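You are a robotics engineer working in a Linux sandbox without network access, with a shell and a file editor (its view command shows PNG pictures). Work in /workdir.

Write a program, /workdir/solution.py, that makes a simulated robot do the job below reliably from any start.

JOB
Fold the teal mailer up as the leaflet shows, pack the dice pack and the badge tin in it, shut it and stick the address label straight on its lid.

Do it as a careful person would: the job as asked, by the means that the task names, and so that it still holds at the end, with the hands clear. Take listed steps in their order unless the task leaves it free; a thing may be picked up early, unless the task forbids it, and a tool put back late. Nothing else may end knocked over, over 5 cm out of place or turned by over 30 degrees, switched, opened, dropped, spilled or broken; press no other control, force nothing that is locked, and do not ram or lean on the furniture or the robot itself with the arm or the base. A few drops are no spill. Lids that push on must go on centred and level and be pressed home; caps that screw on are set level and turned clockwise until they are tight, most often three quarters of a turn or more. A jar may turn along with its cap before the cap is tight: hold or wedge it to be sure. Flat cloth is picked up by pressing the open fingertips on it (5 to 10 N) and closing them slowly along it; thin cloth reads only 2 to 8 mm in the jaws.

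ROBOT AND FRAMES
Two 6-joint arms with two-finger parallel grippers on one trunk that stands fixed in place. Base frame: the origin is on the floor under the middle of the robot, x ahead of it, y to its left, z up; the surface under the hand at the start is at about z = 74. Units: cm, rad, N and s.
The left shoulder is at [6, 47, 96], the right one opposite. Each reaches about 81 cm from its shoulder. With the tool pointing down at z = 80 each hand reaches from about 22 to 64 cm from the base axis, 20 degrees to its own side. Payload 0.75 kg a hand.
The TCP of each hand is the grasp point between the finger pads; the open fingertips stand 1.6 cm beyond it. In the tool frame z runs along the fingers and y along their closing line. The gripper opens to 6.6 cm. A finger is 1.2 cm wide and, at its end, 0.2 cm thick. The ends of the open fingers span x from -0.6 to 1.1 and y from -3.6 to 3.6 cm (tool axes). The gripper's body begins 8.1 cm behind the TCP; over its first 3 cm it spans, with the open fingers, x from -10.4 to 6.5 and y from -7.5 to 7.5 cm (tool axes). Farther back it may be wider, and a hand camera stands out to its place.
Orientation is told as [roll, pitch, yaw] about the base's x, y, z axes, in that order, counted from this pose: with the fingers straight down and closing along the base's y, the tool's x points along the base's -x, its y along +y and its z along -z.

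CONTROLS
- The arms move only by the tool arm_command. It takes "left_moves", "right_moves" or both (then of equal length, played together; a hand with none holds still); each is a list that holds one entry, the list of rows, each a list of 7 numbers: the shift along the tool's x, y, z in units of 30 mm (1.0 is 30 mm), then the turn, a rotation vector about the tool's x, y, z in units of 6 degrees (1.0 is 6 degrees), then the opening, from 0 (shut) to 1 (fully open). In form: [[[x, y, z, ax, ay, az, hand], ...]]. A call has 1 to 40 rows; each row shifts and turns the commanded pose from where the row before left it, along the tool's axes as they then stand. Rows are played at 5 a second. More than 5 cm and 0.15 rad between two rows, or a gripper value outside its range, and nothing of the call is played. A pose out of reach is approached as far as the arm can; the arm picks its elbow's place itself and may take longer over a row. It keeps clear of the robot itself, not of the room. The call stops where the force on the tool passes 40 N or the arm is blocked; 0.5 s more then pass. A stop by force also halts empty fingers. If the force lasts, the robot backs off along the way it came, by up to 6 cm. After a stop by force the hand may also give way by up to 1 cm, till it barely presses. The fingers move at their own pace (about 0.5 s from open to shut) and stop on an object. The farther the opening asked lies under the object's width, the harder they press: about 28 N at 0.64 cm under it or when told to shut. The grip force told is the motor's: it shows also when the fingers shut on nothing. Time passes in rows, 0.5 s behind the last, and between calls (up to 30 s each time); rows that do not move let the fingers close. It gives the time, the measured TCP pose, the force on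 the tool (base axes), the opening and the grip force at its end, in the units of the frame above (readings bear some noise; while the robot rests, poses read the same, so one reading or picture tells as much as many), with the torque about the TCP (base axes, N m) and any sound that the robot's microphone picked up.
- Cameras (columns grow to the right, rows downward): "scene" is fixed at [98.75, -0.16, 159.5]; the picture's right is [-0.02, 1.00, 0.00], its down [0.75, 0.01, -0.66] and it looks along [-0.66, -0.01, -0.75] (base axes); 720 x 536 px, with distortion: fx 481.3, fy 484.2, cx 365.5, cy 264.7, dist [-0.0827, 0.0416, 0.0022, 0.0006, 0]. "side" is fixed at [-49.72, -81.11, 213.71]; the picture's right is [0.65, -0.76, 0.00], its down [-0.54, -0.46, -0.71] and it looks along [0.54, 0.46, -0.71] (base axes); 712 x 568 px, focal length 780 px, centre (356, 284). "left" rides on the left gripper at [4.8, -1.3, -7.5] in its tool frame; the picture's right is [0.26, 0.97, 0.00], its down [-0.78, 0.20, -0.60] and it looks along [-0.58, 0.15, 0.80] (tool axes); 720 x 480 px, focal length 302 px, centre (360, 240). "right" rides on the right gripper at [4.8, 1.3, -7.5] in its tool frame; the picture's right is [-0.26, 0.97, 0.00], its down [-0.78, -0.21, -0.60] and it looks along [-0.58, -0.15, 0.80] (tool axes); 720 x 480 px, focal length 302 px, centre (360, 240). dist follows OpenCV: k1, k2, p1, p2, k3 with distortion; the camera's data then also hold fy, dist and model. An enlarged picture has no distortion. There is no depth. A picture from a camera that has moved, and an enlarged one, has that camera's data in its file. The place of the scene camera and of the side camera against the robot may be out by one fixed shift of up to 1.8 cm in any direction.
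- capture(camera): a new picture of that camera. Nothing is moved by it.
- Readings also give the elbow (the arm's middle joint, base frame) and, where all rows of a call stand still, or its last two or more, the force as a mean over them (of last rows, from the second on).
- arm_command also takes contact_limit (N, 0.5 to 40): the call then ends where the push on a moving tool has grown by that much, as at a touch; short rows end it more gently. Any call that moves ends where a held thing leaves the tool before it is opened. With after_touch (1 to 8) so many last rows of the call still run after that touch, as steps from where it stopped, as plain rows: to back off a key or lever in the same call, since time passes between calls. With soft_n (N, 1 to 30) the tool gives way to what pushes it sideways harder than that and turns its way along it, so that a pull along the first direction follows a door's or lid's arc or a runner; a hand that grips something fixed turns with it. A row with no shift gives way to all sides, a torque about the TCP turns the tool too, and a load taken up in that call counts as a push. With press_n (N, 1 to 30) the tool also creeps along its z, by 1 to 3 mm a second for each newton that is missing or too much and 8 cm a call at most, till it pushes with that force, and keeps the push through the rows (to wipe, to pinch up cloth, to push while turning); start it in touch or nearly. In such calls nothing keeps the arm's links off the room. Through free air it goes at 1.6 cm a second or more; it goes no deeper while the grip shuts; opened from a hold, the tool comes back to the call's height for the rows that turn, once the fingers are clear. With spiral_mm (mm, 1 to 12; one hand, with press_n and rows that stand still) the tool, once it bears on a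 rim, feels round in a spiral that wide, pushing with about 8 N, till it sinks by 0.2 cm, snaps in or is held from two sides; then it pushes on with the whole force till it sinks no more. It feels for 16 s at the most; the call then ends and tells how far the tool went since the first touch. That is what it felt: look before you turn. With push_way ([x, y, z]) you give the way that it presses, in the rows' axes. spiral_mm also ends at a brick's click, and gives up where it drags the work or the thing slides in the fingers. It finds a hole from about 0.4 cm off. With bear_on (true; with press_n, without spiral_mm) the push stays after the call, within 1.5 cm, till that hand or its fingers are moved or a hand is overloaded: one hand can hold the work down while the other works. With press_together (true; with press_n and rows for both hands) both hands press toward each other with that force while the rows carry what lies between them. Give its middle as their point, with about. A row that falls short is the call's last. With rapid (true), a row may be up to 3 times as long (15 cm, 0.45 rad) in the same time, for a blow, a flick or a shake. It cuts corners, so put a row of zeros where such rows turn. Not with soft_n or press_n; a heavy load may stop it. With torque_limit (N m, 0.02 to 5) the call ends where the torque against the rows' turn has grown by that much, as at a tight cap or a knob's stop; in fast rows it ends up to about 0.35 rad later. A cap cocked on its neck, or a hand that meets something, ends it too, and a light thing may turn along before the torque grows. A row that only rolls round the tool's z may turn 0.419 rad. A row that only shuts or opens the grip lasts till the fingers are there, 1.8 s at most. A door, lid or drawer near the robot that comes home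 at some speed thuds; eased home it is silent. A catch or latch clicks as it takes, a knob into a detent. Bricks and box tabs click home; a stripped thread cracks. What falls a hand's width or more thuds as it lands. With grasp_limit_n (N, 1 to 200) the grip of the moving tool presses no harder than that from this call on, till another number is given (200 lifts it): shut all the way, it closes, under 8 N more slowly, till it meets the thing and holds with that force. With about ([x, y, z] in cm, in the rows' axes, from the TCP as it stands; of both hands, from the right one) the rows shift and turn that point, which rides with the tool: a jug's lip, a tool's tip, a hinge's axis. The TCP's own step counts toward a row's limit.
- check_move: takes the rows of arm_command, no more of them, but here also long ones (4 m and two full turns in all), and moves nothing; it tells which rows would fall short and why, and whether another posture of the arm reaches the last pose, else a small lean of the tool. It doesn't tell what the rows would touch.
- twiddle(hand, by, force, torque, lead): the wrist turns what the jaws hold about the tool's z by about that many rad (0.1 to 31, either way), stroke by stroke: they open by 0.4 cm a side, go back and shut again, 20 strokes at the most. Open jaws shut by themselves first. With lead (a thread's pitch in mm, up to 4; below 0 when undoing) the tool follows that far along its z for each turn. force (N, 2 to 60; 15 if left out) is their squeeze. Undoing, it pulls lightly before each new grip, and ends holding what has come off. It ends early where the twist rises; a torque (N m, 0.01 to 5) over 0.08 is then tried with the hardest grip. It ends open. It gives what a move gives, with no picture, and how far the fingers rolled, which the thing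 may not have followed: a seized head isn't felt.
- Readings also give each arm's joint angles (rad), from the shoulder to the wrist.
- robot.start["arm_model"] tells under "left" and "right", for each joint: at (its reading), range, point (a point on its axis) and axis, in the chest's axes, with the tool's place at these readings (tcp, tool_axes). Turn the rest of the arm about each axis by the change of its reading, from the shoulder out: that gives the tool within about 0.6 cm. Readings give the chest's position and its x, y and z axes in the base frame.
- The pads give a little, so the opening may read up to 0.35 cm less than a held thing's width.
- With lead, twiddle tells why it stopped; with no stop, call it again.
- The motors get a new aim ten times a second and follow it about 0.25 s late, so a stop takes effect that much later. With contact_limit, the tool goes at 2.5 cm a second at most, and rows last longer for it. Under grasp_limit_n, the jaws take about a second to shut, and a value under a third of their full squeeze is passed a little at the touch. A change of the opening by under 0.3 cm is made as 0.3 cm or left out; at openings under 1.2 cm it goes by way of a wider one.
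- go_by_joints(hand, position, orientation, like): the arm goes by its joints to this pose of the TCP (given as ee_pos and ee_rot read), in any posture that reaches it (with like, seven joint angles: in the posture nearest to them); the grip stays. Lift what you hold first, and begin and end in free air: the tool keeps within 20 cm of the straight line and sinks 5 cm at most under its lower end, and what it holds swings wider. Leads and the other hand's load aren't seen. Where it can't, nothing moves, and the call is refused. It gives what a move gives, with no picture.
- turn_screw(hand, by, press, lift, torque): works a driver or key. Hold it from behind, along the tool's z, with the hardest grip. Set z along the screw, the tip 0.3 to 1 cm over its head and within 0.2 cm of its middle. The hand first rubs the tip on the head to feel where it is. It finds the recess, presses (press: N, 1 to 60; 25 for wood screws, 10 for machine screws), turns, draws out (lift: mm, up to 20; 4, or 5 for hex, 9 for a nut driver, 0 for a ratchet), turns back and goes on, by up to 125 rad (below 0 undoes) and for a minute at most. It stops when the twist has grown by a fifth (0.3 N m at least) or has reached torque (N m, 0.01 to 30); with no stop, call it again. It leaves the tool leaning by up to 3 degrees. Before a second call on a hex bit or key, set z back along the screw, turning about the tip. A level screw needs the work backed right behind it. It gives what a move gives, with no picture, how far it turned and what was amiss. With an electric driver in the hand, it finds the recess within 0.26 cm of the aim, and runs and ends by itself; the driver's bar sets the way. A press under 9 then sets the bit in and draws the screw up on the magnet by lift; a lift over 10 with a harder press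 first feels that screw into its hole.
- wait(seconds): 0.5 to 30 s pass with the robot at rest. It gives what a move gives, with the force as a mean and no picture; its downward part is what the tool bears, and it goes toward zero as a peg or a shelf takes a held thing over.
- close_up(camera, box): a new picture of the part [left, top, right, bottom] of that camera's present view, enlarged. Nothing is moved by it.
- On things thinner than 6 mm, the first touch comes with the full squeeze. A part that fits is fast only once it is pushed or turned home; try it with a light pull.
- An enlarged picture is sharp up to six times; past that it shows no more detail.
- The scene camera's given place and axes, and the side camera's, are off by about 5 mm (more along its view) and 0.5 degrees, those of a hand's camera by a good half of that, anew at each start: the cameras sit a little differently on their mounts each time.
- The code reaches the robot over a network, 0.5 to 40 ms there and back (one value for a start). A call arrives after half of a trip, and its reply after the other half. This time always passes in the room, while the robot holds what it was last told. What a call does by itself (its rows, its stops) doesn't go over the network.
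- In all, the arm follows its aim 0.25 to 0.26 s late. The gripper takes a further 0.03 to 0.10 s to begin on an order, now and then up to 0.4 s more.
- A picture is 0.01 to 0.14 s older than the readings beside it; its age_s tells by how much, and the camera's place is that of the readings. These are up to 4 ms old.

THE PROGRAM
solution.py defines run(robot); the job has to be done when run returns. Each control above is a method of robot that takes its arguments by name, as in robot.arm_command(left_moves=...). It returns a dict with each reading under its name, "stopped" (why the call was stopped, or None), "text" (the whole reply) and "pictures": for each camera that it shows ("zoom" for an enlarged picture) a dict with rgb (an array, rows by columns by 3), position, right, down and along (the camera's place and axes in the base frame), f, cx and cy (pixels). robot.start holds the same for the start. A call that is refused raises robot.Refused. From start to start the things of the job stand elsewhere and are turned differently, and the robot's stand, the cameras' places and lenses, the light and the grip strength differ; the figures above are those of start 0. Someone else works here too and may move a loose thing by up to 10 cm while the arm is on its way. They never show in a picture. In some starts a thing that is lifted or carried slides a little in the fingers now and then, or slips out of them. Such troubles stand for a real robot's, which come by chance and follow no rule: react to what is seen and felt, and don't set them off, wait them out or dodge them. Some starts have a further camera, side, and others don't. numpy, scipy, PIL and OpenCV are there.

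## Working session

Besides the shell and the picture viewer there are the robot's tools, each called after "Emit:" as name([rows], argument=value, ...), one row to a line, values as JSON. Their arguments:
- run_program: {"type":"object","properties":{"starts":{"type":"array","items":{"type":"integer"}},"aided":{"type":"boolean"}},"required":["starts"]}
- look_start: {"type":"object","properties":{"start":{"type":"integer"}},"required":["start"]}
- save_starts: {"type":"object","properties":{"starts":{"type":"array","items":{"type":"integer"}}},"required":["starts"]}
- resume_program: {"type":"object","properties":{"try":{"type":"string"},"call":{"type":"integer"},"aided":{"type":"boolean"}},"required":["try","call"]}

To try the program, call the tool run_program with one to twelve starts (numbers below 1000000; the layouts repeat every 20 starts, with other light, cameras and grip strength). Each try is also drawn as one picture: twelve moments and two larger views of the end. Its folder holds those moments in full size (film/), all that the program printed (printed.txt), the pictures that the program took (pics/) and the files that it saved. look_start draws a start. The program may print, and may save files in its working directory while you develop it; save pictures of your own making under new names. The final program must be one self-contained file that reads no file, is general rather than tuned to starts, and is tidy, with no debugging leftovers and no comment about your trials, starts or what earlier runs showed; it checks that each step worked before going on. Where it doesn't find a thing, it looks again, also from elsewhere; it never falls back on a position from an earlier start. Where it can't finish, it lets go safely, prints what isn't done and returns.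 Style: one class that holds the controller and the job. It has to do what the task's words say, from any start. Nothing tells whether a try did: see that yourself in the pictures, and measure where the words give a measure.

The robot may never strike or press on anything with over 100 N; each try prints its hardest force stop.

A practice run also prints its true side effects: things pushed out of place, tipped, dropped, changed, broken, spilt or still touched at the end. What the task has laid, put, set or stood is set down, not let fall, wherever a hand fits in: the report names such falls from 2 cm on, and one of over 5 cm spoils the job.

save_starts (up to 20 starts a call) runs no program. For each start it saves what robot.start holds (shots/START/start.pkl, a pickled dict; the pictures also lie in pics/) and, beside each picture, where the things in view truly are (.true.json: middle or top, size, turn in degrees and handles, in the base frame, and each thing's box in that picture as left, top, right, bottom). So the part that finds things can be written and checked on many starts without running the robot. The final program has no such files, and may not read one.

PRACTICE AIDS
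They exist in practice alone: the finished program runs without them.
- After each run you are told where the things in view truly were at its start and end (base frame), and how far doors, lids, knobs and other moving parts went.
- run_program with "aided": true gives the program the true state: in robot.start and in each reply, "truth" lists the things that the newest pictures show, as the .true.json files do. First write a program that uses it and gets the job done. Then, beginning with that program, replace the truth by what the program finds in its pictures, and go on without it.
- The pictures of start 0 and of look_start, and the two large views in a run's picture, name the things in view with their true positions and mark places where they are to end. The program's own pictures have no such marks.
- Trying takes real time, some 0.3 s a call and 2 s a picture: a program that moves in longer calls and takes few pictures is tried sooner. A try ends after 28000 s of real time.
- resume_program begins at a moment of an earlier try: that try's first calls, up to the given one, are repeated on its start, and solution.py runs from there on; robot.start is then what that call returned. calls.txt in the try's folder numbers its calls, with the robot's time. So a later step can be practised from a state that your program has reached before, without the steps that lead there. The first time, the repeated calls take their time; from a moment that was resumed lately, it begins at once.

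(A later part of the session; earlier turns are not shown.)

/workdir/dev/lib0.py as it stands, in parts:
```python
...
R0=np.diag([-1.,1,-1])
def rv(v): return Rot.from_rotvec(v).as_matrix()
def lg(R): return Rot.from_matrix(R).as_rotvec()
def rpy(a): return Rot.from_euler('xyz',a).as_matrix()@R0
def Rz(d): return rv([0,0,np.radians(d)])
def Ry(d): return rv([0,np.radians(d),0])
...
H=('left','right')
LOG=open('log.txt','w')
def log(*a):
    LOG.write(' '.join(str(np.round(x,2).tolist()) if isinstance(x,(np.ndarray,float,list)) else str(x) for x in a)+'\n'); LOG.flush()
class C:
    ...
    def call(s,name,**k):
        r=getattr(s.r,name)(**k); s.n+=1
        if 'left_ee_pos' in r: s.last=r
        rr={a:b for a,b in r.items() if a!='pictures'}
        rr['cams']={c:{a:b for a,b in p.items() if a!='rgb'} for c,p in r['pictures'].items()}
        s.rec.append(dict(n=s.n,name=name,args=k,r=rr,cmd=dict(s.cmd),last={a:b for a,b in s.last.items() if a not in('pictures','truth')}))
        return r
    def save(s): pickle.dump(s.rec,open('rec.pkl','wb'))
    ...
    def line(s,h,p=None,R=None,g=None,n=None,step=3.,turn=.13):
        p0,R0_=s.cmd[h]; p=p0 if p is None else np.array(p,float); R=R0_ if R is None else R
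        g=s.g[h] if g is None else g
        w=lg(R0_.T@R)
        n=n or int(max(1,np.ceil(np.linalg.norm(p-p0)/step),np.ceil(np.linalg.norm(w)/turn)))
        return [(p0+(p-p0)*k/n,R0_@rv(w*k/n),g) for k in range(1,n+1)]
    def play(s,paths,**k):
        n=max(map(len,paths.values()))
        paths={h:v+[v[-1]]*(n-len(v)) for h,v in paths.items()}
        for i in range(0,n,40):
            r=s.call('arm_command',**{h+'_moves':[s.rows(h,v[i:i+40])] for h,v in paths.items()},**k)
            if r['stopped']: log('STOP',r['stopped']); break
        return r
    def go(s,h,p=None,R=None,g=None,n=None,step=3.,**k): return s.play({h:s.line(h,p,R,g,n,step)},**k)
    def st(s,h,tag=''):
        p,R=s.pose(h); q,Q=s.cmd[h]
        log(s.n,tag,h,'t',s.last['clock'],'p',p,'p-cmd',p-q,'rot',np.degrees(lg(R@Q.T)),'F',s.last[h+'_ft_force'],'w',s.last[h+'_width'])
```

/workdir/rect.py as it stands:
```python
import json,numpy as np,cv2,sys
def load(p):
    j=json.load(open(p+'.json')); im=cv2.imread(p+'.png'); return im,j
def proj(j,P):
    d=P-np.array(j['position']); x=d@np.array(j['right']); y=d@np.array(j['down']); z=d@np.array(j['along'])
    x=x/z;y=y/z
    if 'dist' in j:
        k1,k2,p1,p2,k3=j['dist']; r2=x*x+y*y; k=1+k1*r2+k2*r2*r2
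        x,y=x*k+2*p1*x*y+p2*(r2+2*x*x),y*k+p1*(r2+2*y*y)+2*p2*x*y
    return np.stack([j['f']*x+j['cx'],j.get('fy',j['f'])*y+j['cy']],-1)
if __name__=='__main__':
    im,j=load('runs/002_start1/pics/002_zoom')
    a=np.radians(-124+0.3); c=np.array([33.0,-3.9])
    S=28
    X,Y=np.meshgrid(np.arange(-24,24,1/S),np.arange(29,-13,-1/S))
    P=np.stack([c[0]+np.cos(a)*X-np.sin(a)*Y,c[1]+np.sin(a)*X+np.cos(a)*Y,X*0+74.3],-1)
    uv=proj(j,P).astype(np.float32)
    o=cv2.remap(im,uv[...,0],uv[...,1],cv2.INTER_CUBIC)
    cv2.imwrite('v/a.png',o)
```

```bash
cd /workdir
cat > dev/kin.py <<'E'
L1,L2,L3,OFF=np.hypot(30,6),30.,20.,np.arctan2(6,30)
SG={'left':-1,'right':1}
LO=np.array([-3.054,-1.815,.035,-3.054,-1.833,-3.054]); HI=np.array([3.054,1.222,3.107,3.054,2.199,3.054])
T0=np.array([[0,0,1.],[0,1,0],[-1,0,0]])
def rx(a): c,s=np.cos(a),np.sin(a); return np.array([[1,0,0],[0,c,-s],[0,s,c]])
def ry(a): c,s=np.cos(a),np.sin(a); return np.array([[c,0,s],[0,1,0],[-s,0,c]])
def rz(a): c,s=np.cos(a),np.sin(a); return np.array([[c,-s,0],[s,c,0],[0,0,1]])
def chain(h,q):
    s=SG[h]; S=np.array([6,-47.*s,96])
    A=rz(s*q[0]); B=A@ry(q[1]); E=S+B@[6,0,30]; Cc=B@ry(q[2]-np.pi/2); W=E+Cc@[30,0,0]
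    D=Cc@rx(s*q[3]); F=D@ry(q[4]); G=F@rx(s*q[5]); P=W+G@[20,0,0]
    axes=np.array([[0,0,s],A[:,1],A[:,1],s*Cc[:,0],D[:,1],s*F[:,0]]); pts=np.array([S,S,E,W,W,W])
    return P,G@T0,axes,pts
def fk(h,q): return chain(h,q)[:2]
def jac(h,q):
    P,R,a,p=chain(h,q); return np.vstack([np.cross(a,P-p).T,a.T])
def ik(h,p,R,near=None):
    s=SG[h]; w=np.array(p)-L3*R[:,2]-[6,-47.*s,96]; r=np.hypot(w[0],w[1]); d=np.hypot(r,w[2])
    if d>L1+L2-1e-6: return None
    hd=np.arctan2(w[1],w[0]); bend=np.arccos((d*d-L1*L1-L2*L2)/(2*L1*L2))
    q2=np.arctan2(r,w[2])-np.arctan2(L2*np.sin(bend),L1+L2*np.cos(bend))-OFF; q3=bend+OFF
    M=(rz(hd)@ry(q2+q3-np.pi/2)).T@R@T0.T
    b=np.arccos(np.clip(M[0,0],-1,1)); a=np.arctan2(M[1,0],-M[2,0]); c=np.arctan2(M[0,1],M[0,2])
    wr=lambda x:(x+np.pi)%(2*np.pi)-np.pi
    qs=[np.array([s*hd,q2,q3,s*a,b,s*c]),np.array([s*hd,q2,q3,s*wr(a+np.pi),-b,s*wr(c+np.pi)])]
    if near is None: return qs[0]
    return min(qs,key=lambda q:np.abs(q-near).sum())
def q6(r,h): return np.delete(np.array(r[h+'_joint angles']),2)
E
cat > t.py <<'E'
exec(open('dev/lib0.py').read().replace("open('log.txt','w')","None")); exec(open('dev/kin.py').read())
np.set_printoptions(precision=3,suppress=True,linewidth=200)
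rec=pickle.load(open('runs/003_start1/rec.pkl','rb'))
for e in rec[:28:2]:
    r=e['r']; h='left'; q=q6(r,h); p,R=fk(h,q)
    qc=ik(h,*e['cmd'][h]); J=jac(h,q); J[:3]/=100
    tau=J.T@np.r_[r[h+'_ft_force'],r[h+'_torque']]
    print(e['n'],p-r[h+'_ee_pos'],np.degrees(lg(R@rpy(r[h+'_ee_rot']).T)),(q-qc)*1000,tau)
h='right';q=q6(r,h); p,R=fk(h,q); print(p-r[h+'_ee_pos'],np.degrees(lg(R@rpy(r[h+'_ee_rot']).T)),ik(h,p,R)-q)
for i in range(0,20,3):
    s=pickle.load(open(f'shots/{i}/start.pkl','rb')); print(s['chest position'],s['arm_model']['left']['point'][1])
    for h in H:
        c=s['pictures'][h]; p=np.array(s[h+'_ee_pos']); R=rpy(s[h+'_ee_rot']); print(R.T@(c['position']-p),R.T@c['right'],R.T@c['down'],R.T@c['along'],c['f'])
from rect import *
im,j=load('shots/0/pics/000_scene')
for x,z in [(16,83.3),(18,83.3),(20,83.3),(18,78),(16,74),(18,74)]: print(x,z,proj(j,np.array([x,0,z])))
E
python3 t.py
```

```text
1 [ 0.052 -0.046 -0.039] [-0.088  0.042  0.058] [-1.751 -9.586 -8.16   1.055  6.374 -1.024] [-0.602 -2.011 -1.753 -0.177 -0.116 -0.   ]
3 [-0.041 -0.09  -0.026] [-0.043  0.078 -0.057] [ 0.249 -9.586 -6.16   1.055  5.374 -1.024] [-0.195 -2.212 -1.74   0.006  0.026 -0.011]
5 [ 0.011 -0.049  0.046] [-0.083 -0.023 -0.094] [ 0.249 16.897  6.286  1.004 -2.555 -0.702] [ 0.299  2.297  1.327  0.245 -0.436  0.016]
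7 [ 0.018 -0.025 -0.05 ] [0.028 0.078 0.002] [-1.751 -9.103 13.286  1.004 -6.555 -4.702] [-0.266  1.483  4.496 -0.069  2.512  0.009]
9 [ 0.094  0.003 -0.085] [0.086 0.024 0.   ] [ 1.907  6.279 -8.332 -0.907  0.687  0.948] [ 0.269 -0.357 -1.434  0.222 -0.954  0.019]
11 [ 0.005 -0.026 -0.052] [ 0.048 -0.059 -0.051] [ 4.646 15.522 -8.63  -0.816  3.749  3.68 ] [ 0.344 -0.593 -4.445  0.238 -2.862  0.017]
13 [ 0.002  0.035 -0.055] [ 0.057  0.169 -0.009] [  1.66   -6.885 -13.233  12.     13.525 -10.34 ] [ 0.11  -1.729 -1.434 -0.079  0.025 -0.068]
15 [ 0.012 -0.016 -0.084] [ 0.077  0.083 -0.019] [  1.66   -4.565 -12.932  14.      8.905 -12.34 ] [ 0.105 -1.84  -1.768 -0.06  -0.124 -0.058]
17 [-0.007  0.043 -0.061] [ 0.039  0.133 -0.002] [  1.66   -7.133 -11.43   14.      9.97  -12.34 ] [ 0.11  -1.902 -1.83  -0.045 -0.145 -0.057]
19 [ 0.058 -0.035 -0.035] [-0.048  0.045 -0.008] [  1.66   -6.536 -12.717  16.      8.66  -13.34 ] [ 0.136 -1.94  -1.994 -0.022 -0.238 -0.057]
21 [ 0.07  -0.012 -0.014] [-0.025 -0.022  0.01 ] [  1.66   -7.717 -11.784  16.      8.909 -13.34 ] [-0.122 -1.862 -1.57  -0.164 -0.076 -0.078]
23 [ 0.045 -0.014 -0.063] [ 0.013  0.085 -0.04 ] [  1.66   -5.616 -11.627  17.      8.651 -15.34 ] [ 0.083 -1.927 -1.81  -0.068 -0.222 -0.067]
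25 [ 0.042 -0.025 -0.03 ] [-0.017  0.097 -0.04 ] [  1.66   -7.172 -11.242  19.      9.821 -17.34 ] [ 0.231 -1.933 -1.924 -0.047 -0.266 -0.077]
27 [ 0.054 -0.006 -0.037] [ 0.007  0.087 -0.025] [  1.66  -11.32  -10.627  19.     13.355 -17.34 ] [ 0.208 -3.085 -1.581 -0.021  0.215 -0.057]
[ 0.036  0.067 -0.038] [ 0.039  0.058 -0.051] [ 0.  0.  0.  0. -0.  0.]
[0.01, -0.02, 96.0] [6.0, 47.0, 0.0]
[ 4.827 -1.339 -7.534] [0.255 0.967 0.001] [-0.775  0.205 -0.598] [-0.578  0.152  0.802] 302.1
[ 4.794  1.284 -7.533] [-0.257  0.966  0.002] [-0.775 -0.205 -0.597] [-0.577 -0.155  0.802] 302.1
[-0.0, 0.01, 96.01] [6.0, 47.0, 0.0]
[ 4.782 -1.266 -7.522] [0.257 0.966 0.002] [-0.775  0.207 -0.597] [-0.577  0.152  0.802] 302.1
[ 4.817  1.289 -7.538] [-0.256  0.967  0.   ] [-0.776 -0.205 -0.597] [-0.577 -0.153  0.802] 302.1
[0.0, -0.0, 96.02] [6.0, 47.0, 0.0]
[ 4.819 -1.269 -7.525] [ 0.256  0.967 -0.   ] [-0.776  0.206 -0.597] [-0.577  0.153  0.803] 302.1
[ 4.786  1.264 -7.509] [-0.256  0.967  0.002] [-0.776 -0.204 -0.596] [-0.576 -0.154  0.803] 302.1
[0.01, -0.01, 96.0] [6.0, 47.0, 0.0]
[ 4.808 -1.262 -7.525] [0.257 0.966 0.002] [-0.775  0.207 -0.597] [-0.577  0.152  0.802] 302.1
[ 4.847  1.299 -7.532] [-0.255  0.967  0.002] [-0.776 -0.203 -0.598] [-0.577 -0.154  0.802] 302.1
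[0.01, 0.0, 96.0] [6.0, 47.0, 0.0]
[ 4.783 -1.272 -7.546] [0.255 0.967 0.001] [-0.775  0.205 -0.598] [-0.579  0.151  0.801] 302.1
[ 4.876  1.318 -7.546] [-0.258  0.966  0.   ] [-0.774 -0.206 -0.599] [-0.579 -0.154  0.801] 302.1
[0.02, 0.01, 95.99] [6.0, 47.0, 0.0]
[ 4.824 -1.274 -7.533] [ 0.256  0.967 -0.002] [-0.776  0.205 -0.597] [-0.576  0.154  0.803] 302.1
[ 4.836  1.244 -7.507] [-0.255  0.967  0.   ] [-0.777 -0.204 -0.596] [-0.576 -0.152  0.803] 302.1
[-0.01, -0.01, 95.99] [6.0, 47.0, 0.0]
[ 4.819 -1.288 -7.541] [ 0.256  0.967 -0.   ] [-0.775  0.205 -0.598] [-0.578  0.154  0.802] 302.1
[ 4.81   1.289 -7.513] [-0.256  0.967 -0.   ] [-0.776 -0.205 -0.597] [-0.577 -0.152  0.802] 302.1
16 83.3 [371.77  216.344]
18 83.3 [371.71  222.285]
20 83.3 [371.648 228.374]
18 78 [371.497 238.603]
16 74 [371.407 244.284]
18 74 [371.345 250.205]
```

```bash
cd /workdir
cat > dev/e2.py <<'E'
CAMP={'left':np.array([4.81,-1.28,-7.53]),'right':np.array([4.81,1.28,-7.53])}
CAMA={'left':np.array([-.577,.153,.802]),'right':np.array([-.577,-.153,.802])}
BODY=np.array([[x,y,z] for x,y in[(-10.4,-2.5),(-10.4,2.5),(-3,7.5),(-3,-7.5),(6.5,7.5),(6.5,-7.5)] for z in(-8.1,-12)])
def run(robot):
    c=C(robot); T={t['name']:t for t in robot.start['truth']}
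    m=np.array(T['teal mailer']['centre']); rng=np.random.default_rng(1)
    park={h:(np.array([30,-42.*SG[h],100]),R0) for h in H}
    c.play({h:c.line(h,*park[h]) for h in H})
    for h in H:
        s=-SG[h]; n=0
        while n<22:
            p=np.array([rng.uniform(24,48),s*rng.uniform(-4,28),rng.uniform(80,98)])
            R=Rz(-s*rng.uniform(0,90))@Ry(-rng.uniform(-10,60))@Rz(rng.uniform(-100,100))@R0
            q=ik(h,p,R)
            if q is None or (q<LO+.1).any() or (q>HI-.1).any() or q[2]<.55 or q[4]<.25 or abs(q[3])>1.5 or abs(q[5])>2.2: continue
            B=p+BODY@R.T
            if B[:,2].min()<80 or B[:,0].max()>56 or ((B[:,0]<21)&(B[:,2]<88)).any(): continue
            cp=p+R@CAMP[h]; a=R@CAMA[h]
            if a[2]>-.5: continue
            a=a+R[:,0]*.35; hit=cp+a*(74-cp[2])/a[2]
            if np.linalg.norm(hit-m-[4,0,0])>13: continue
            q0=ik(h,*c.cmd[h]); N=int(np.ceil(np.abs(q-q0).max()/.07))
            path=[]
            for k in range(1,N+1):
                pp,RR=fk(h,q0+(q-q0)*k/N); pp=pp+[0,0,0]; path.append((pp,RR,1.))
            if any(((pp+BODY@RR.T)[:,2].min()<79) or pp[2]<79 or (pp+BODY@RR.T)[:,0].max()>58 for pp,RR,_ in path): continue
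            try: r=c.play({h:path+[path[-1]]})
            except robot.Refused as e:
                log('refused',e); c.save(); return
            if r['stopped']: c.save(); return
            c.st(h); c.call('capture',camera=h); n+=1
        c.go(h,c.cmd[h][0]+[0,0,6]); c.go(h,*park[h])
    c.save()
E
cat dev/lib0.py dev/kin.py dev/e2.py > solution.py
```

```text
(no output)
```

Emit:
run_program(starts=[14,16], aided=true)

```text
start 14: the program ran to its end; ended at 250 s after 97 calls; force stops 0; side effects: none; picture: runs/004_start14/film.png
truly, at the start (base frame, cm): teal mailer middle [32.6, 1.7, 74.1], turned -103.0 degrees; dice pack middle [39.8, 39.2, 74.9], turned -36.0 degrees; teal mailer inside top [33.0, 1.7, 74.3], turned -103.0 degrees; badge tin middle [49.3, 39.2, 74.8], turned -11.0 degrees; address label middle [34.6, -36.4, 81.5], turned -88.0 degrees; teal mailer right back ear middle [38.1, -11.1, 74.1], turned to 0.0 degrees (shut 90.0, open 0.0); teal mailer right outer wall middle [29.9, -10.3, 74.1], turned to -0.0 degrees (shut 90.0, open 0.0); teal mailer right wall top middle [29.2, -13.5, 74.1], turned to 0.0 degrees (shut 90.0, open 0.0); teal mailer right inner wall middle [28.5, -16.6, 74.1], turned to 0.0 degrees (shut 90.0, open 0.0); teal mailer back wall middle [40.7, -0.1, 74.1], turned to -0.0 degrees (shut 90.0, open 0.0); teal mailer right front ear middle [22.1, -7.6, 74.1], turned to -0.0 degrees (shut 90.0, open 0.0); teal mailer right lid wing middle [46.5, -12.0, 74.1], turned to 0.0 degrees (shut 90.0, open 0.0); teal mailer left inner wall middle [36.6, 20.1, 74.1], turned to 0.0 degrees (shut 90.0, open 0.0); teal mailer left wall top middle [35.9, 17.0, 74.1], turned to 0.0 degrees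 (shut 90.0, open 0.0); teal mailer lid middle [48.7, -1.8, 74.1], turned to -0.0 degrees (shut 90.0, open 0.0); teal mailer front wall middle [24.4, 3.5, 74.1], turned to 0.0 degrees (shut 90.0, open 0.0)
truly, at the end (base frame, cm): teal mailer middle [32.6, 1.7, 74.1], turned -103.0 degrees; dice pack middle [39.8, 39.2, 74.9], turned -36.0 degrees; teal mailer inside top [33.0, 1.7, 74.3], turned -103.0 degrees; badge tin middle [49.3, 39.2, 74.8], turned -11.0 degrees; address label middle [34.6, -36.4, 81.5], turned -88.0 degrees; label feeder middle [39.4, -36.3, 77.7], turned -88.0 degrees; lead plug middle [41.3, 58.6, 74.7], turned -90.0 degrees; motor lead middle [29.1, 62.3, 74.3]; teal mailer left inner wall middle [36.6, 20.1, 74.1], turned to 0.0 degrees (shut 90.0, open 0.0); lead plug middle [41.3, 65.9, 74.7], turned -90.0 degrees; teal mailer right inner wall middle [28.5, -16.6, 74.1], turned to 0.0 degrees (shut 90.0, open 0.0); teal mailer left wall top middle [35.9, 17.0, 74.1], turned to 0.0 degrees (shut 90.0, open 0.0); teal mailer left front ear middle [27.0, 14.6, 74.1], turned to -0.0 degrees (shut 90.0, open 0.0); teal mailer right wall top middle [29.2, -13.5, 74.1], turned to 0.0 degrees (shut 90.0, open 0.0); teal mailer left outer wall middle [35.2, 13.7, 74.1], turned to -0.0 degrees (shut 90.0, open 0.0); teal mailer right outer wall middle [29.9, -10.3, 74.1], turned to -0.0 degrees (shut 90.0, open 0.0)
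truly, parts that move: teal mailer right back ear turns from 90 (shut) to 0 (open) degrees: 0 at the start, 0 to 0 on the way, 0 at the end; teal mailer right outer wall turns from 90 (shut) to 0 (open) degrees: -0 at the start, -0 to -0 on the way, -0 at the end; teal mailer right wall top turns from 90 (shut) to 0 (open) degrees: 0 at the start, 0 to 0 on the way, 0 at the end; teal mailer right inner wall turns from 90 (shut) to 0 (open) degrees: 0 at the start, 0 to 0 on the way, 0 at the end; teal mailer back wall turns from 90 (shut) to 0 (open) degrees: -0 at the start, -0 to -0 on the way, -0 at the end; teal mailer right front ear turns from 90 (shut) to 0 (open) degrees: -0 at the start, -0 to -0 on the way, -0 at the end; teal mailer right lid wing turns from 90 (shut) to 0 (open) degrees: 0 at the start, 0 to 0 on the way, 0 at the end; teal mailer left inner wall turns from 90 (shut) to 0 (open) degrees: 0 at the start, 0 to 0 on the way, 0 at the end

start 16: the program ran to its end; ended at 246 s after 100 calls; force stops 0; side effects: none; picture: runs/004_start16/film.png
truly, at the start (base frame, cm): teal mailer middle [33.4, 6.7, 74.1], turned -95.0 degrees; dice pack middle [35.7, 42.9, 74.9], turned -21.0 degrees; teal mailer inside top [33.8, 6.7, 74.3], turned -95.0 degrees; badge tin middle [61.4, 44.1, 74.8], turned -141.0 degrees; address label middle [37.2, -42.1, 81.5], turned -81.0 degrees; teal mailer right wall top middle [32.2, -8.8, 74.1], turned to 0.0 degrees (shut 90.0, open 0.0); teal mailer right outer wall middle [32.4, -5.6, 74.1], turned to -0.0 degrees (shut 90.0, open 0.0); teal mailer right inner wall middle [31.9, -12.0, 74.1], turned to 0.0 degrees (shut 90.0, open 0.0); teal mailer right back ear middle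 [40.7, -5.3, 74.1], turned to 0.0 degrees (shut 90.0, open 0.0); teal mailer right front ear middle [24.3, -3.9, 74.1], turned to -0.0 degrees (shut 90.0, open 0.0); teal mailer right lid wing middle [49.1, -5.0, 74.1], turned to 0.0 degrees (shut 90.0, open 0.0); teal mailer back wall middle [41.8, 6.0, 74.1], turned to -0.0 degrees (shut 90.0, open 0.0); teal mailer front wall middle [25.2, 7.4, 74.1], turned to 0.0 degrees (shut 90.0, open 0.0); teal mailer lid middle [49.9, 5.3, 74.1], turned to -0.0 degrees (shut 90.0, open 0.0); teal mailer left inner wall middle [35.0, 25.4, 74.1], turned to 0.0 degrees (shut 90.0, open 0.0); teal mailer left wall top middle [34.7, 22.2, 74.1], turned to 0.0 degrees (shut 90.0, open 0.0)
truly, at the end (base frame, cm): teal mailer middle [33.4, 6.7, 74.1], turned -95.0 degrees; dice pack middle [35.7, 42.9, 74.9], turned -21.0 degrees; teal mailer inside top [33.8, 6.7, 74.3], turned -95.0 degrees; badge tin middle [61.4, 44.1, 74.8], turned -141.0 degrees; address label middle [37.2, -42.1, 81.5], turned -81.0 degrees; label feeder middle [42.0, -41.3, 77.7], turned -81.0 degrees; teal mailer left inner wall middle [35.0, 25.4, 74.1], turned to 0.0 degrees (shut 90.0, open 0.0); lead plug middle [41.3, 58.6, 74.7], turned -90.0 degrees; motor lead middle [29.1, 62.3, 74.3]; teal mailer left wall top middle [34.7, 22.2, 74.1], turned to 0.0 degrees (shut 90.0, open 0.0); teal mailer left outer wall middle [34.5, 19.0, 74.1], turned to -0.0 degrees (shut 90.0, open 0.0); teal mailer left front ear middle [26.2, 18.7, 74.1], turned to -0.0 degrees (shut 90.0, open 0.0); lead plug middle [41.3, 65.9, 74.7], turned -90.0 degrees; teal mailer left back ear middle [42.6, 17.3, 74.1], turned to 0.0 degrees (shut 90.0, open 0.0); teal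 mailer right inner wall middle [31.9, -12.0, 74.1], turned to 0.0 degrees (shut 90.0, open 0.0); teal mailer right wall top middle [32.2, -8.8, 74.1], turned to 0.0 degrees (shut 90.0, open 0.0)
truly, parts that move: teal mailer right wall top turns from 90 (shut) to 0 (open) degrees: 0 at the start, 0 to 0 on the way, 0 at the end; teal mailer right outer wall turns from 90 (shut) to 0 (open) degrees: -0 at the start, -0 to -0 on the way, -0 at the end; teal mailer right inner wall turns from 90 (shut) to 0 (open) degrees: 0 at the start, 0 to 0 on the way, 0 at the end; teal mailer right back ear turns from 90 (shut) to 0 (open) degrees: 0 at the start, 0 to 0 on the way, 0 at the end; teal mailer right front ear turns from 90 (shut) to 0 (open) degrees: -0 at the start, -0 to -0 on the way, -0 at the end; teal mailer right lid wing turns from 90 (shut) to 0 (open) degrees: 0 at the start, 0 to 0 on the way, 0 at the end; teal mailer back wall turns from 90 (shut) to 0 (open) degrees: -0 at the start, -0 to -0 on the way, -0 at the end; teal mailer front wall turns from 90 (shut) to 0 (open) degrees: 0 at the start, 0 to 0 on the way, 0 at the end
```

```bash
cd /workdir; d=$(ls -d runs/* | tail -1); ls runs; ls $d/pics | wc -l; grep -c . $d/log.txt; grep -i "stop\|refus" runs/*/log.txt | tail -3 | cut -c1-300; python3 -c "
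import cv2,glob,numpy as np
f=sorted(glob.glob('$d/pics/*.png'))[4:]
a=[cv2.resize(cv2.imread(x),(360,240),interpolation=cv2.INTER_AREA) for x in f[::4][:12]]
while len(a)<12: a.append(a[0]*0)
cv2.imwrite('v/a.png',np.vstack([np.hstack(a[i:i+4]) for i in (0,4,8)]))"
```

```text
002_start1
003_start1
004_start14
004_start16
96
44
runs/003_start1/log.txt:STOP stopped in row 3 (left hand): the force on the tool changed by as much as was asked; the commanded pose now lies on the row's line, as far along as the tool got
runs/003_start1/log.txt:stops so far: 1, the hardest at 50 N
runs/003_start1/log.txt:stopped in row 3 (left hand): the force on the tool changed by as much as was asked; the commanded pose now lies on the row's line, as far along as the tool got
```

View /workdir/v/a.png

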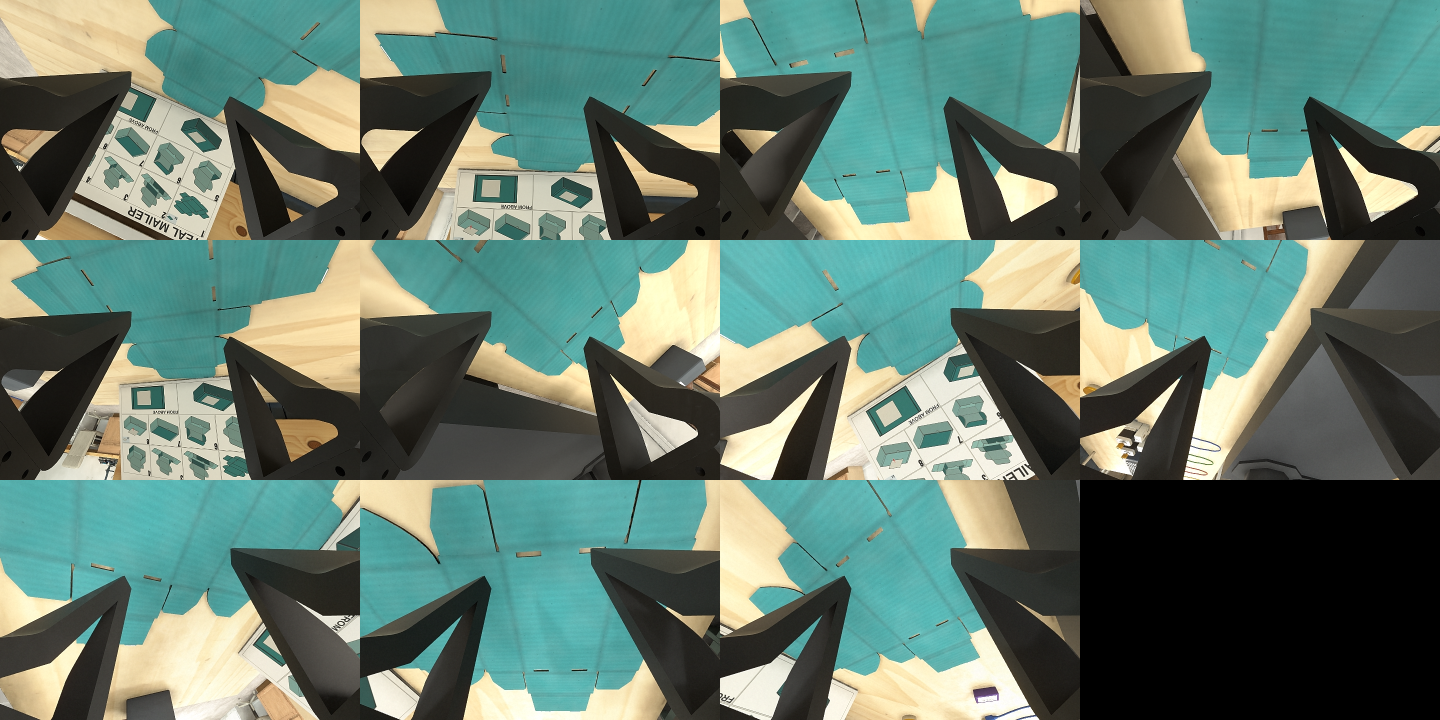

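```bash
cd /workdir; cat > fit0.py <<'E'
exec(open('dev/lib0.py').read().replace("open('log.txt','w')","None")); exec(open('dev/kin.py').read())
import glob,sys
from scipy.ndimage import map_coordinates
from scipy.optimize import least_squares
np.set_printoptions(precision=2,suppress=True,linewidth=200)
SEG=[((1.2,-11.3),(9,-11.3)),((9.3,-11.1),(11.3,-10.95)),((11.3,-10.95),(13.85,-9.5)),((13.85,-9.5),(13.85,-6.1)),((13.4,-5.68),(9.6,-5.68)),
((9.6,-5.5),(15.3,-5.5)),((15.5,-5.1),(21.6,-4.85)),((21.6,-4.85),(21.6,-4)),((21.6,-1.7),(21.6,0)),((21.6,0),(21.6,1.7)),((21.6,4),(21.6,4.85)),((21.6,4.85),(15.5,5.1)),((15.3,5.5),(9.6,5.5)),
((9.6,5.68),(13.4,5.68)),((13.85,6.1),(13.85,9.5)),((13.85,9.5),(11.3,10.95)),((11.3,10.95),(9.3,11.1)),((9.3,11.9),(10.3,12.5)),((10.5,12.7),(11.8,14.1)),((11.9,14.2),(13.2,16)),((13.2,16),(13.2,19.3)),((13.2,19.3),(8.4,21)),((7.7,21.9),(7.7,25)),((5.6,27),(0,27)),
((8.45,1.75),(8.45,3.95)),((8.85,3.95),(8.85,1.75)),((8.45,-3.95),(8.45,-1.75)),((8.85,-1.75),(8.85,-3.95))]
P=[];N=[];ID=[];TT=[]
for k,(a,b) in enumerate(SEG):
    a,b=np.array(a),np.array(b); L=np.linalg.norm(b-a); n=np.array([b[1]-a[1],a[0]-b[0]])/L; m=max(2,int(L/.35))
    for t in (np.arange(m)+.5)/m*.9+.05:
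        for s in(1,-1): P.append([*((a+(b-a)*t)*[s,1]),.3]); N.append([*(n*[s,1]),0]); ID.append(k); TT.append(t)
P,N,ID,TT=map(np.array,(P,N,ID,TT))
def pr(X,c,R,f=302.1): d=(X-c)@R; return d[:,:2]/d[:,2:]*f+[359.5,239.5],d[:,2]
def fit(im,c,R,X,Nn):
    im=im.astype(np.float32); t=(im[...,1]+im[...,0])/2-im[...,2]; br=im.max(2)
    dark=cv2.dilate(cv2.morphologyEx(((br<110)&(t<15)).astype(np.uint8),cv2.MORPH_OPEN,np.ones((9,9))),np.ones((7,7)))
    tc=np.clip(t,10,60)
    for rad in(45,45,30,20,12,8,5,3,3):
        u,z=pr(X,c,R); u2,_=pr(X+np.cross([0,0,1],Nn)*.05,c,R); tt=u2-u; n=np.stack([-tt[:,1],tt[:,0]],1); n/=np.linalg.norm(n,axis=1)[:,None]
        n*=np.sign(((pr(X+Nn*.05,c,R)[0]-u)*n).sum(1))[:,None]
        s=np.arange(-rad,rad+.01,.5); S=u[:,None]+n[:,None]*s[None,:,None]
        g=lambda I:map_coordinates(I,[S[...,1],S[...,0]],order=1,mode='nearest')
        v=g(tc); d=v[:,:-4]-v[:,4:]; sm=s[2:-2]
        d2=d*(g(dark.astype(np.float32))[:,2:-2]<.1)
        k=(d2*(1-.3*np.abs(sm)/rad)).argmax(1); i=np.arange(len(k))
        w=np.clip(d,0,None)*(np.abs(sm[None]-sm[k][:,None])<=2); off=(w*sm).sum(1)/(w.sum(1)+1e-6)
        e=u+n*off[:,None]
        ok=(z>3)&(d2[i,k]>15)&(e[:,0]>3)&(e[:,0]<716)&(e[:,1]>3)&(e[:,1]<476)
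        def res(x): return ((pr(X[ok],c+x[:3],rv(x[3:])@R)[0]-e[ok])*n[ok]).sum(1)
        x=least_squares(lambda x:np.r_[res(x),x[:3]*.3,x[3:]*3],np.zeros(6),loss='cauchy',f_scale=max(.5,rad/5)).x
        r=res(x); c,R=c+x[:3],rv(x[3:])@R
    px=np.abs(((pr(X+Nn*.05,c,R)[0]-pr(X,c,R)[0])*n).sum(1))/.05
    return c,R,ok,r,px[ok]
if __name__=='__main__':
  out=[];allr=[]
  for run in sys.argv[1:]:
    rec=pickle.load(open(run+'/rec.pkl','rb')); files=sorted(glob.glob(run+'/pics/*.png'))[4:]
    caps=[e for e in rec if e['name']=='capture']
    T={t['name']:t for e in rec for t in e['r'].get('truth',[])}; m=T['teal mailer']
    A=[];B=[]
    ax=T['teal mailer left outer wall']['axis']; B=Rz(m['yaw']); o=np.array([*m['centre'][:2],74])
    X=P@B.T+o; Nn=N@B.T
    for e,f in zip(caps,files):
        h=e['args']['camera']; j=e['r']['cams'][h]; c0=np.array(j['position']); R0_=Rot.from_matrix(np.stack([j['right'],j['down'],j['along']],1)).as_matrix()
        c,R,ok,r,px=fit(cv2.imread(f),c0,R0_,X,Nn)
        p=np.array(e['last'][h+'_ee_pos']); dR=R@R0_.T; pt=c+dR@(p-c0); Rt=rpy(e['last'][h+'_ee_rot'])
        print(h[0],ok.sum(),'%.2f'%np.median(np.abs(r)),'q',q6(e['last'],h),'dp',pt-p,'dr',np.degrees(lg(dR)),'tool',np.degrees(Rt.T@lg(dR)))
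        out.append(dict(run=run,h=h,q=q6(e['last'],h),qc=ik(h,*e['cmd'][h]),p=p,R=Rt,pt=pt,Rt=dR@Rt,n=ok.sum(),r=np.median(np.abs(r))))
        if np.median(np.abs(r))<.7: allr.append(np.c_[ID[ok],TT[ok],-r/px])
  pickle.dump(out,open('cal.pkl','wb')); a=np.vstack(allr)
  for k in range(len(SEG)):
    b=a[a[:,0]==k]
    if len(b)>5: print(SEG[k],len(b),'%.3f %.3f'%(np.median(b[b[:,1]<.5,2]),np.median(b[b[:,1]>=.5,2])))
E
python3 fit0.py runs/004_start14 runs/004_start16 | awk 'NR<=44 || NR>88'
```

```text
l 173 0.23 q [0.94 0.45 1.56 0.26 0.6  1.  ] dp [-0.2  -0.09 -0.84] dr [ 2.74 -2.52 -2.97] tool [-1.82 -1.    4.29]
l 198 0.28 q [ 0.94  0.39  1.51 -0.09  0.83  1.08] dp [ 0.37 -0.08 -0.36] dr [ 3.05 -2.78 -2.2 ] tool [-1.98 -2.08  3.69]
l 392 0.42 q [ 0.92  0.15  1.78 -0.    1.2  -0.65] dp [ 0.82 -0.01 -0.18] dr [ 3.48 -2.58 -2.29] tool [-2.55  3.48  2.31]
l 166 0.24 q [ 0.95  0.81  0.95 -0.12  1.31  0.69] dp [ 0.61 -0.04 -0.26] dr [ 3.32 -3.45 -1.25] tool [-3.96 -2.43  1.7 ]
l 143 0.36 q [ 0.83  0.99  0.68 -0.1   1.37  1.64] dp [ 0.34  0.05 -0.21] dr [ 4.04 -2.56 -0.76] tool [-0.89 -4.57  1.34]
l 228 0.21 q [ 1.19  0.53  1.57 -0.18  0.91  1.06] dp [ 0.76 -0.08 -0.21] dr [ 2.44 -3.39 -2.63] tool [-2.55 -2.66  3.28]
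l 331 0.45 q [ 0.79  0.6   1.53 -0.01  0.92 -1.25] dp [ 0.32 -0.4  -0.37] dr [ 3.34 -1.77 -2.99] tool [0.03 3.52 3.3 ]
l 233 0.46 q [0.99 0.36 1.91 0.16 0.61 1.21] dp [ 0.16  0.02 -0.65] dr [ 3.14 -2.21 -3.41] tool [-2.32 -2.03  4.1 ]
l 330 0.47 q [ 0.83  0.79  1.1  -0.08  1.39 -1.26] dp [ 0.45 -0.3  -0.25] dr [ 3.73 -2.45 -1.95] tool [-0.39  4.64  1.45]
l 241 0.35 q [ 1.17  0.51  1.33 -0.01  1.3   1.85] dp [ 0.56  0.36 -0.3 ] dr [ 2.99 -3.7  -1.8 ] tool [ 0.02 -4.75  1.8 ]
l 201 0.44 q [ 1.    0.35  1.97  0.02  0.68 -1.41] dp [ 0.28 -0.38 -0.3 ] dr [ 2.85 -1.45 -3.81] tool [1.29 2.41 4.16]
l 284 0.35 q [ 1.22  0.45  1.77 -0.26  0.58  2.16] dp [ 0.19 -0.02 -0.39] dr [ 2.25 -3.13 -3.23] tool [ 0.48 -2.39  4.4 ]
l 228 0.31 q [ 1.09  0.46  1.79 -0.04  0.75 -0.65] dp [ 0.38 -0.27 -0.41] dr [ 2.36 -2.42 -3.38] tool [-1.55  2.38  3.84]
l 215 0.35 q [ 0.98  0.31  1.8   0.1   0.85 -2.14] dp [ 0.23 -0.12 -0.61] dr [ 2.81 -1.26 -3.05] tool [2.63 0.83 3.35]
l 175 0.31 q [ 1.01  0.3   1.94  0.2   0.62 -1.97] dp [-0.3  -0.13 -0.78] dr [ 2.17 -1.69 -3.3 ] tool [1.7  1.12 3.78]
l 231 0.22 q [ 0.96  0.14  2.01 -0.1   0.66  0.5 ] dp [ 0.7  -0.11 -0.29] dr [ 2.74 -2.36 -3.07] tool [-2.36 -0.35  4.1 ]
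l 208 0.24 q [ 1.04  0.89  0.64  0.07  1.67 -0.49] dp [ 0.56  0.07 -0.38] dr [ 2.8  -2.97 -0.73] tool [-3.08  2.74  0.46]
l 262 0.29 q [ 1.13  0.35  1.77 -0.21  0.66  0.59] dp [ 0.6  -0.21 -0.35] dr [ 1.96 -2.99 -3.09] tool [-1.95 -0.92  4.21]
l 257 0.28 q [ 1.02  0.18  2.12 -0.04  0.42 -1.55] dp [-0.03 -0.54 -0.17] dr [ 3.09 -1.78 -3.9 ] tool [1.62 1.23 4.88]
l 271 0.26 q [ 1.04  0.21  1.96 -0.03  0.68  0.68] dp [ 0.63 -0.   -0.39] dr [ 2.58 -2.49 -3.21] tool [-2.42 -0.75  4.09]
l 240 0.45 q [ 1.    0.29  1.85 -0.01  0.87 -1.34] dp [ 0.42 -0.35 -0.29] dr [ 3.11 -2.25 -3.18] tool [0.67 3.35 3.63]
l 356 0.35 q [ 0.69  0.29  1.91  0.35  0.77 -1.8 ] dp [-0.11 -0.37 -0.59] dr [ 3.3  -0.89 -3.68] tool [2.3  2.4  3.76]
r 216 0.27 q [ 0.79  0.47  1.53  0.08  0.95 -0.41] dp [-0.03  0.02 -0.3 ] dr [-3.94 -2.99  5.16] tool [ 3.2   2.38 -5.94]
r 188 0.34 q [ 1.23  0.47  1.64 -0.15  0.79 -0.84] dp [ 0.03  0.18 -0.47] dr [-2.37 -4.31  5.36] tool [ 1.92  2.89 -6.4 ]
r 260 0.36 q [1.11 0.38 1.84 0.02 0.67 1.35] dp [ 0.17  0.22 -0.42] dr [-2.97 -3.78  5.99] tool [ 1.67 -2.8  -6.95]
r 172 0.25 q [ 1.12  0.82  1.11  0.05  1.24 -0.17] dp [ 0.25 -0.09 -0.49] dr [-2.34 -3.78  4.77] tool [ 4.42  1.35 -4.6 ]
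r 227 0.31 q [ 1.02  0.53  1.45 -0.1   0.75  1.25] dp [-0.01  0.27 -0.44] dr [-3.8  -4.61  4.96] tool [ 1.64 -3.06 -6.95]
r 302 0.38 q [1.11 0.67 0.97 0.03 1.41 0.79] dp [ 0.34  0.06 -0.46] dr [-3.01 -4.36  3.85] tool [ 4.03 -2.85 -4.31]
r 190 0.25 q [0.95 0.64 1.18 0.01 1.38 0.28] dp [ 0.36  0.13 -0.22] dr [-3.64 -3.08  4.29] tool [ 4.98 -0.18 -4.04]
r 325 0.23 q [ 1.09  0.34  1.43 -0.1   1.23 -0.22] dp [ 0.32  0.05 -0.17] dr [-3.26 -3.96  4.23] tool [ 4.1   1.67 -4.96]
r 378 0.24 q [ 0.51 -0.04  2.05  0.37  0.95 -1.95] dp [-0.25 -0.36 -0.57] dr [-3.98 -2.18  5.48] tool [-2.38  2.96 -6.02]
r 243 0.40 q [ 1.17  0.51  1.25 -0.01  1.32 -1.08] dp [ 0.23 -0.14 -0.5 ] dr [-2.3  -4.28  4.  ] tool [ 1.78  4.27 -4.27]
r 271 0.39 q [ 1.14  0.15  1.74  0.03  0.97 -1.37] dp [ 0.53 -0.13 -0.3 ] dr [-2.83 -3.76  4.91] tool [-0.44  3.22 -5.97]
r 251 0.29 q [0.94 0.52 1.18 0.24 1.09 0.92] dp [-0.02  0.01 -0.8 ] dr [-3.36 -4.85  3.94] tool [ 3.04 -3.01 -5.66]
r 230 0.29 q [ 1.24  0.53  1.36 -0.14  1.13  0.06] dp [ 0.33  0.12 -0.21] dr [-2.65 -4.27  4.79] tool [ 4.24  0.41 -5.48]
r 183 0.27 q [ 1.1   0.77  1.12 -0.18  1.1   2.13] dp [ 0.53  0.2  -0.17] dr [-3.77 -3.87  4.51] tool [-1.34 -4.22 -5.48]
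r 390 0.45 q [ 0.96  0.32  1.66  0.    1.09 -0.44] dp [ 0.29 -0.05 -0.32] dr [-3.29 -3.25  5.17] tool [ 3.41  2.55 -5.48]
r 236 0.33 q [ 1.02  0.85  0.73 -0.05  1.49 -0.87] dp [ 0.36 -0.05 -0.22] dr [-3.43 -3.4   3.48] tool [ 2.11  4.04 -3.83]
r 227 0.32 q [ 0.82  0.64  1.47 -0.04  0.64 -1.54] dp [-0.18  0.32 -0.44] dr [-4.18 -2.94  5.62] tool [-0.89  2.46 -7.14]
r 179 0.25 q [ 0.97  0.74  1.15  0.01  1.18 -0.35] dp [ 0.25 -0.1  -0.34] dr [-3.19 -3.37  4.96] tool [ 3.72  2.16 -5.25]
r 297 0.35 q [ 1.17  0.46  1.49 -0.04  1.15  1.21] dp [ 0.54  0.2  -0.33] dr [-3.12 -3.96  4.99] tool [ 2.73 -3.87 -5.28]
r 303 0.29 q [ 1.04  0.47  1.32  0.05  1.26 -0.72] dp [ 0.37 -0.12 -0.3 ] dr [-3.02 -3.56  4.54] tool [ 2.52  3.46 -4.91]
r 208 0.43 q [ 1.02  0.86  1.06 -0.02  1.29 -0.69] dp [ 0.31 -0.14 -0.3 ] dr [-2.86 -3.1   4.93] tool [ 2.96  3.44 -4.64]
r 278 0.22 q [ 1.28  0.5   1.64 -0.36  0.78  1.69] dp [ 0.35  0.46 -0.05] dr [-2.99 -4.22  5.56] tool [ 0.46 -3.34 -6.81]
((1.2, -11.3), (9, -11.3)) 1440 -0.016 -0.024
((9.3, -11.1), (11.3, -10.95)) 334 -0.049 -0.045
((11.3, -10.95), (13.85, -9.5)) 566 0.022 0.022
((13.85, -9.5), (13.85, -6.1)) 684 0.045 0.053
((13.4, -5.68), (9.6, -5.68)) 945 -0.066 -0.061
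((9.6, -5.5), (15.3, -5.5)) 1446 0.017 0.009
((15.5, -5.1), (21.6, -4.85)) 1191 -0.021 -0.047
((21.6, -4.85), (21.6, -4)) 118 -0.056 -0.042
((21.6, -1.7), (21.6, 0)) 270 -0.011 -0.020
((21.6, 0), (21.6, 1.7)) 268 -0.028 -0.022
((21.6, 4), (21.6, 4.85)) 148 -0.031 -0.045
((21.6, 4.85), (15.5, 5.1)) 1388 -0.045 -0.027
((15.3, 5.5), (9.6, 5.5)) 1527 0.002 0.016
((9.6, 5.68), (13.4, 5.68)) 941 -0.065 -0.075
((13.85, 6.1), (13.85, 9.5)) 950 0.058 0.057
((13.85, 9.5), (11.3, 10.95)) 855 0.011 0.008
((11.3, 10.95), (9.3, 11.1)) 578 -0.064 -0.072
((9.3, 11.9), (10.3, 12.5)) 353 0.028 0.044
((10.5, 12.7), (11.8, 14.1)) 545 0.078 0.077
((11.9, 14.2), (13.2, 16)) 599 0.023 -0.033
((13.2, 16), (13.2, 19.3)) 816 -0.058 -0.058
((13.2, 19.3), (8.4, 21)) 1264 0.013 0.006
((7.7, 21.9), (7.7, 25)) 711 -0.028 -0.026
((5.6, 27), (0, 27)) 1403 -0.000 0.010
((8.45, 1.75), (8.45, 3.95)) 725 -0.031 -0.030
((8.85, 3.95), (8.85, 1.75)) 706 -0.060 -0.060
((8.45, -3.95), (8.45, -1.75)) 730 -0.024 -0.026
((8.85, -1.75), (8.85, -3.95)) 717 -0.059 -0.061
```

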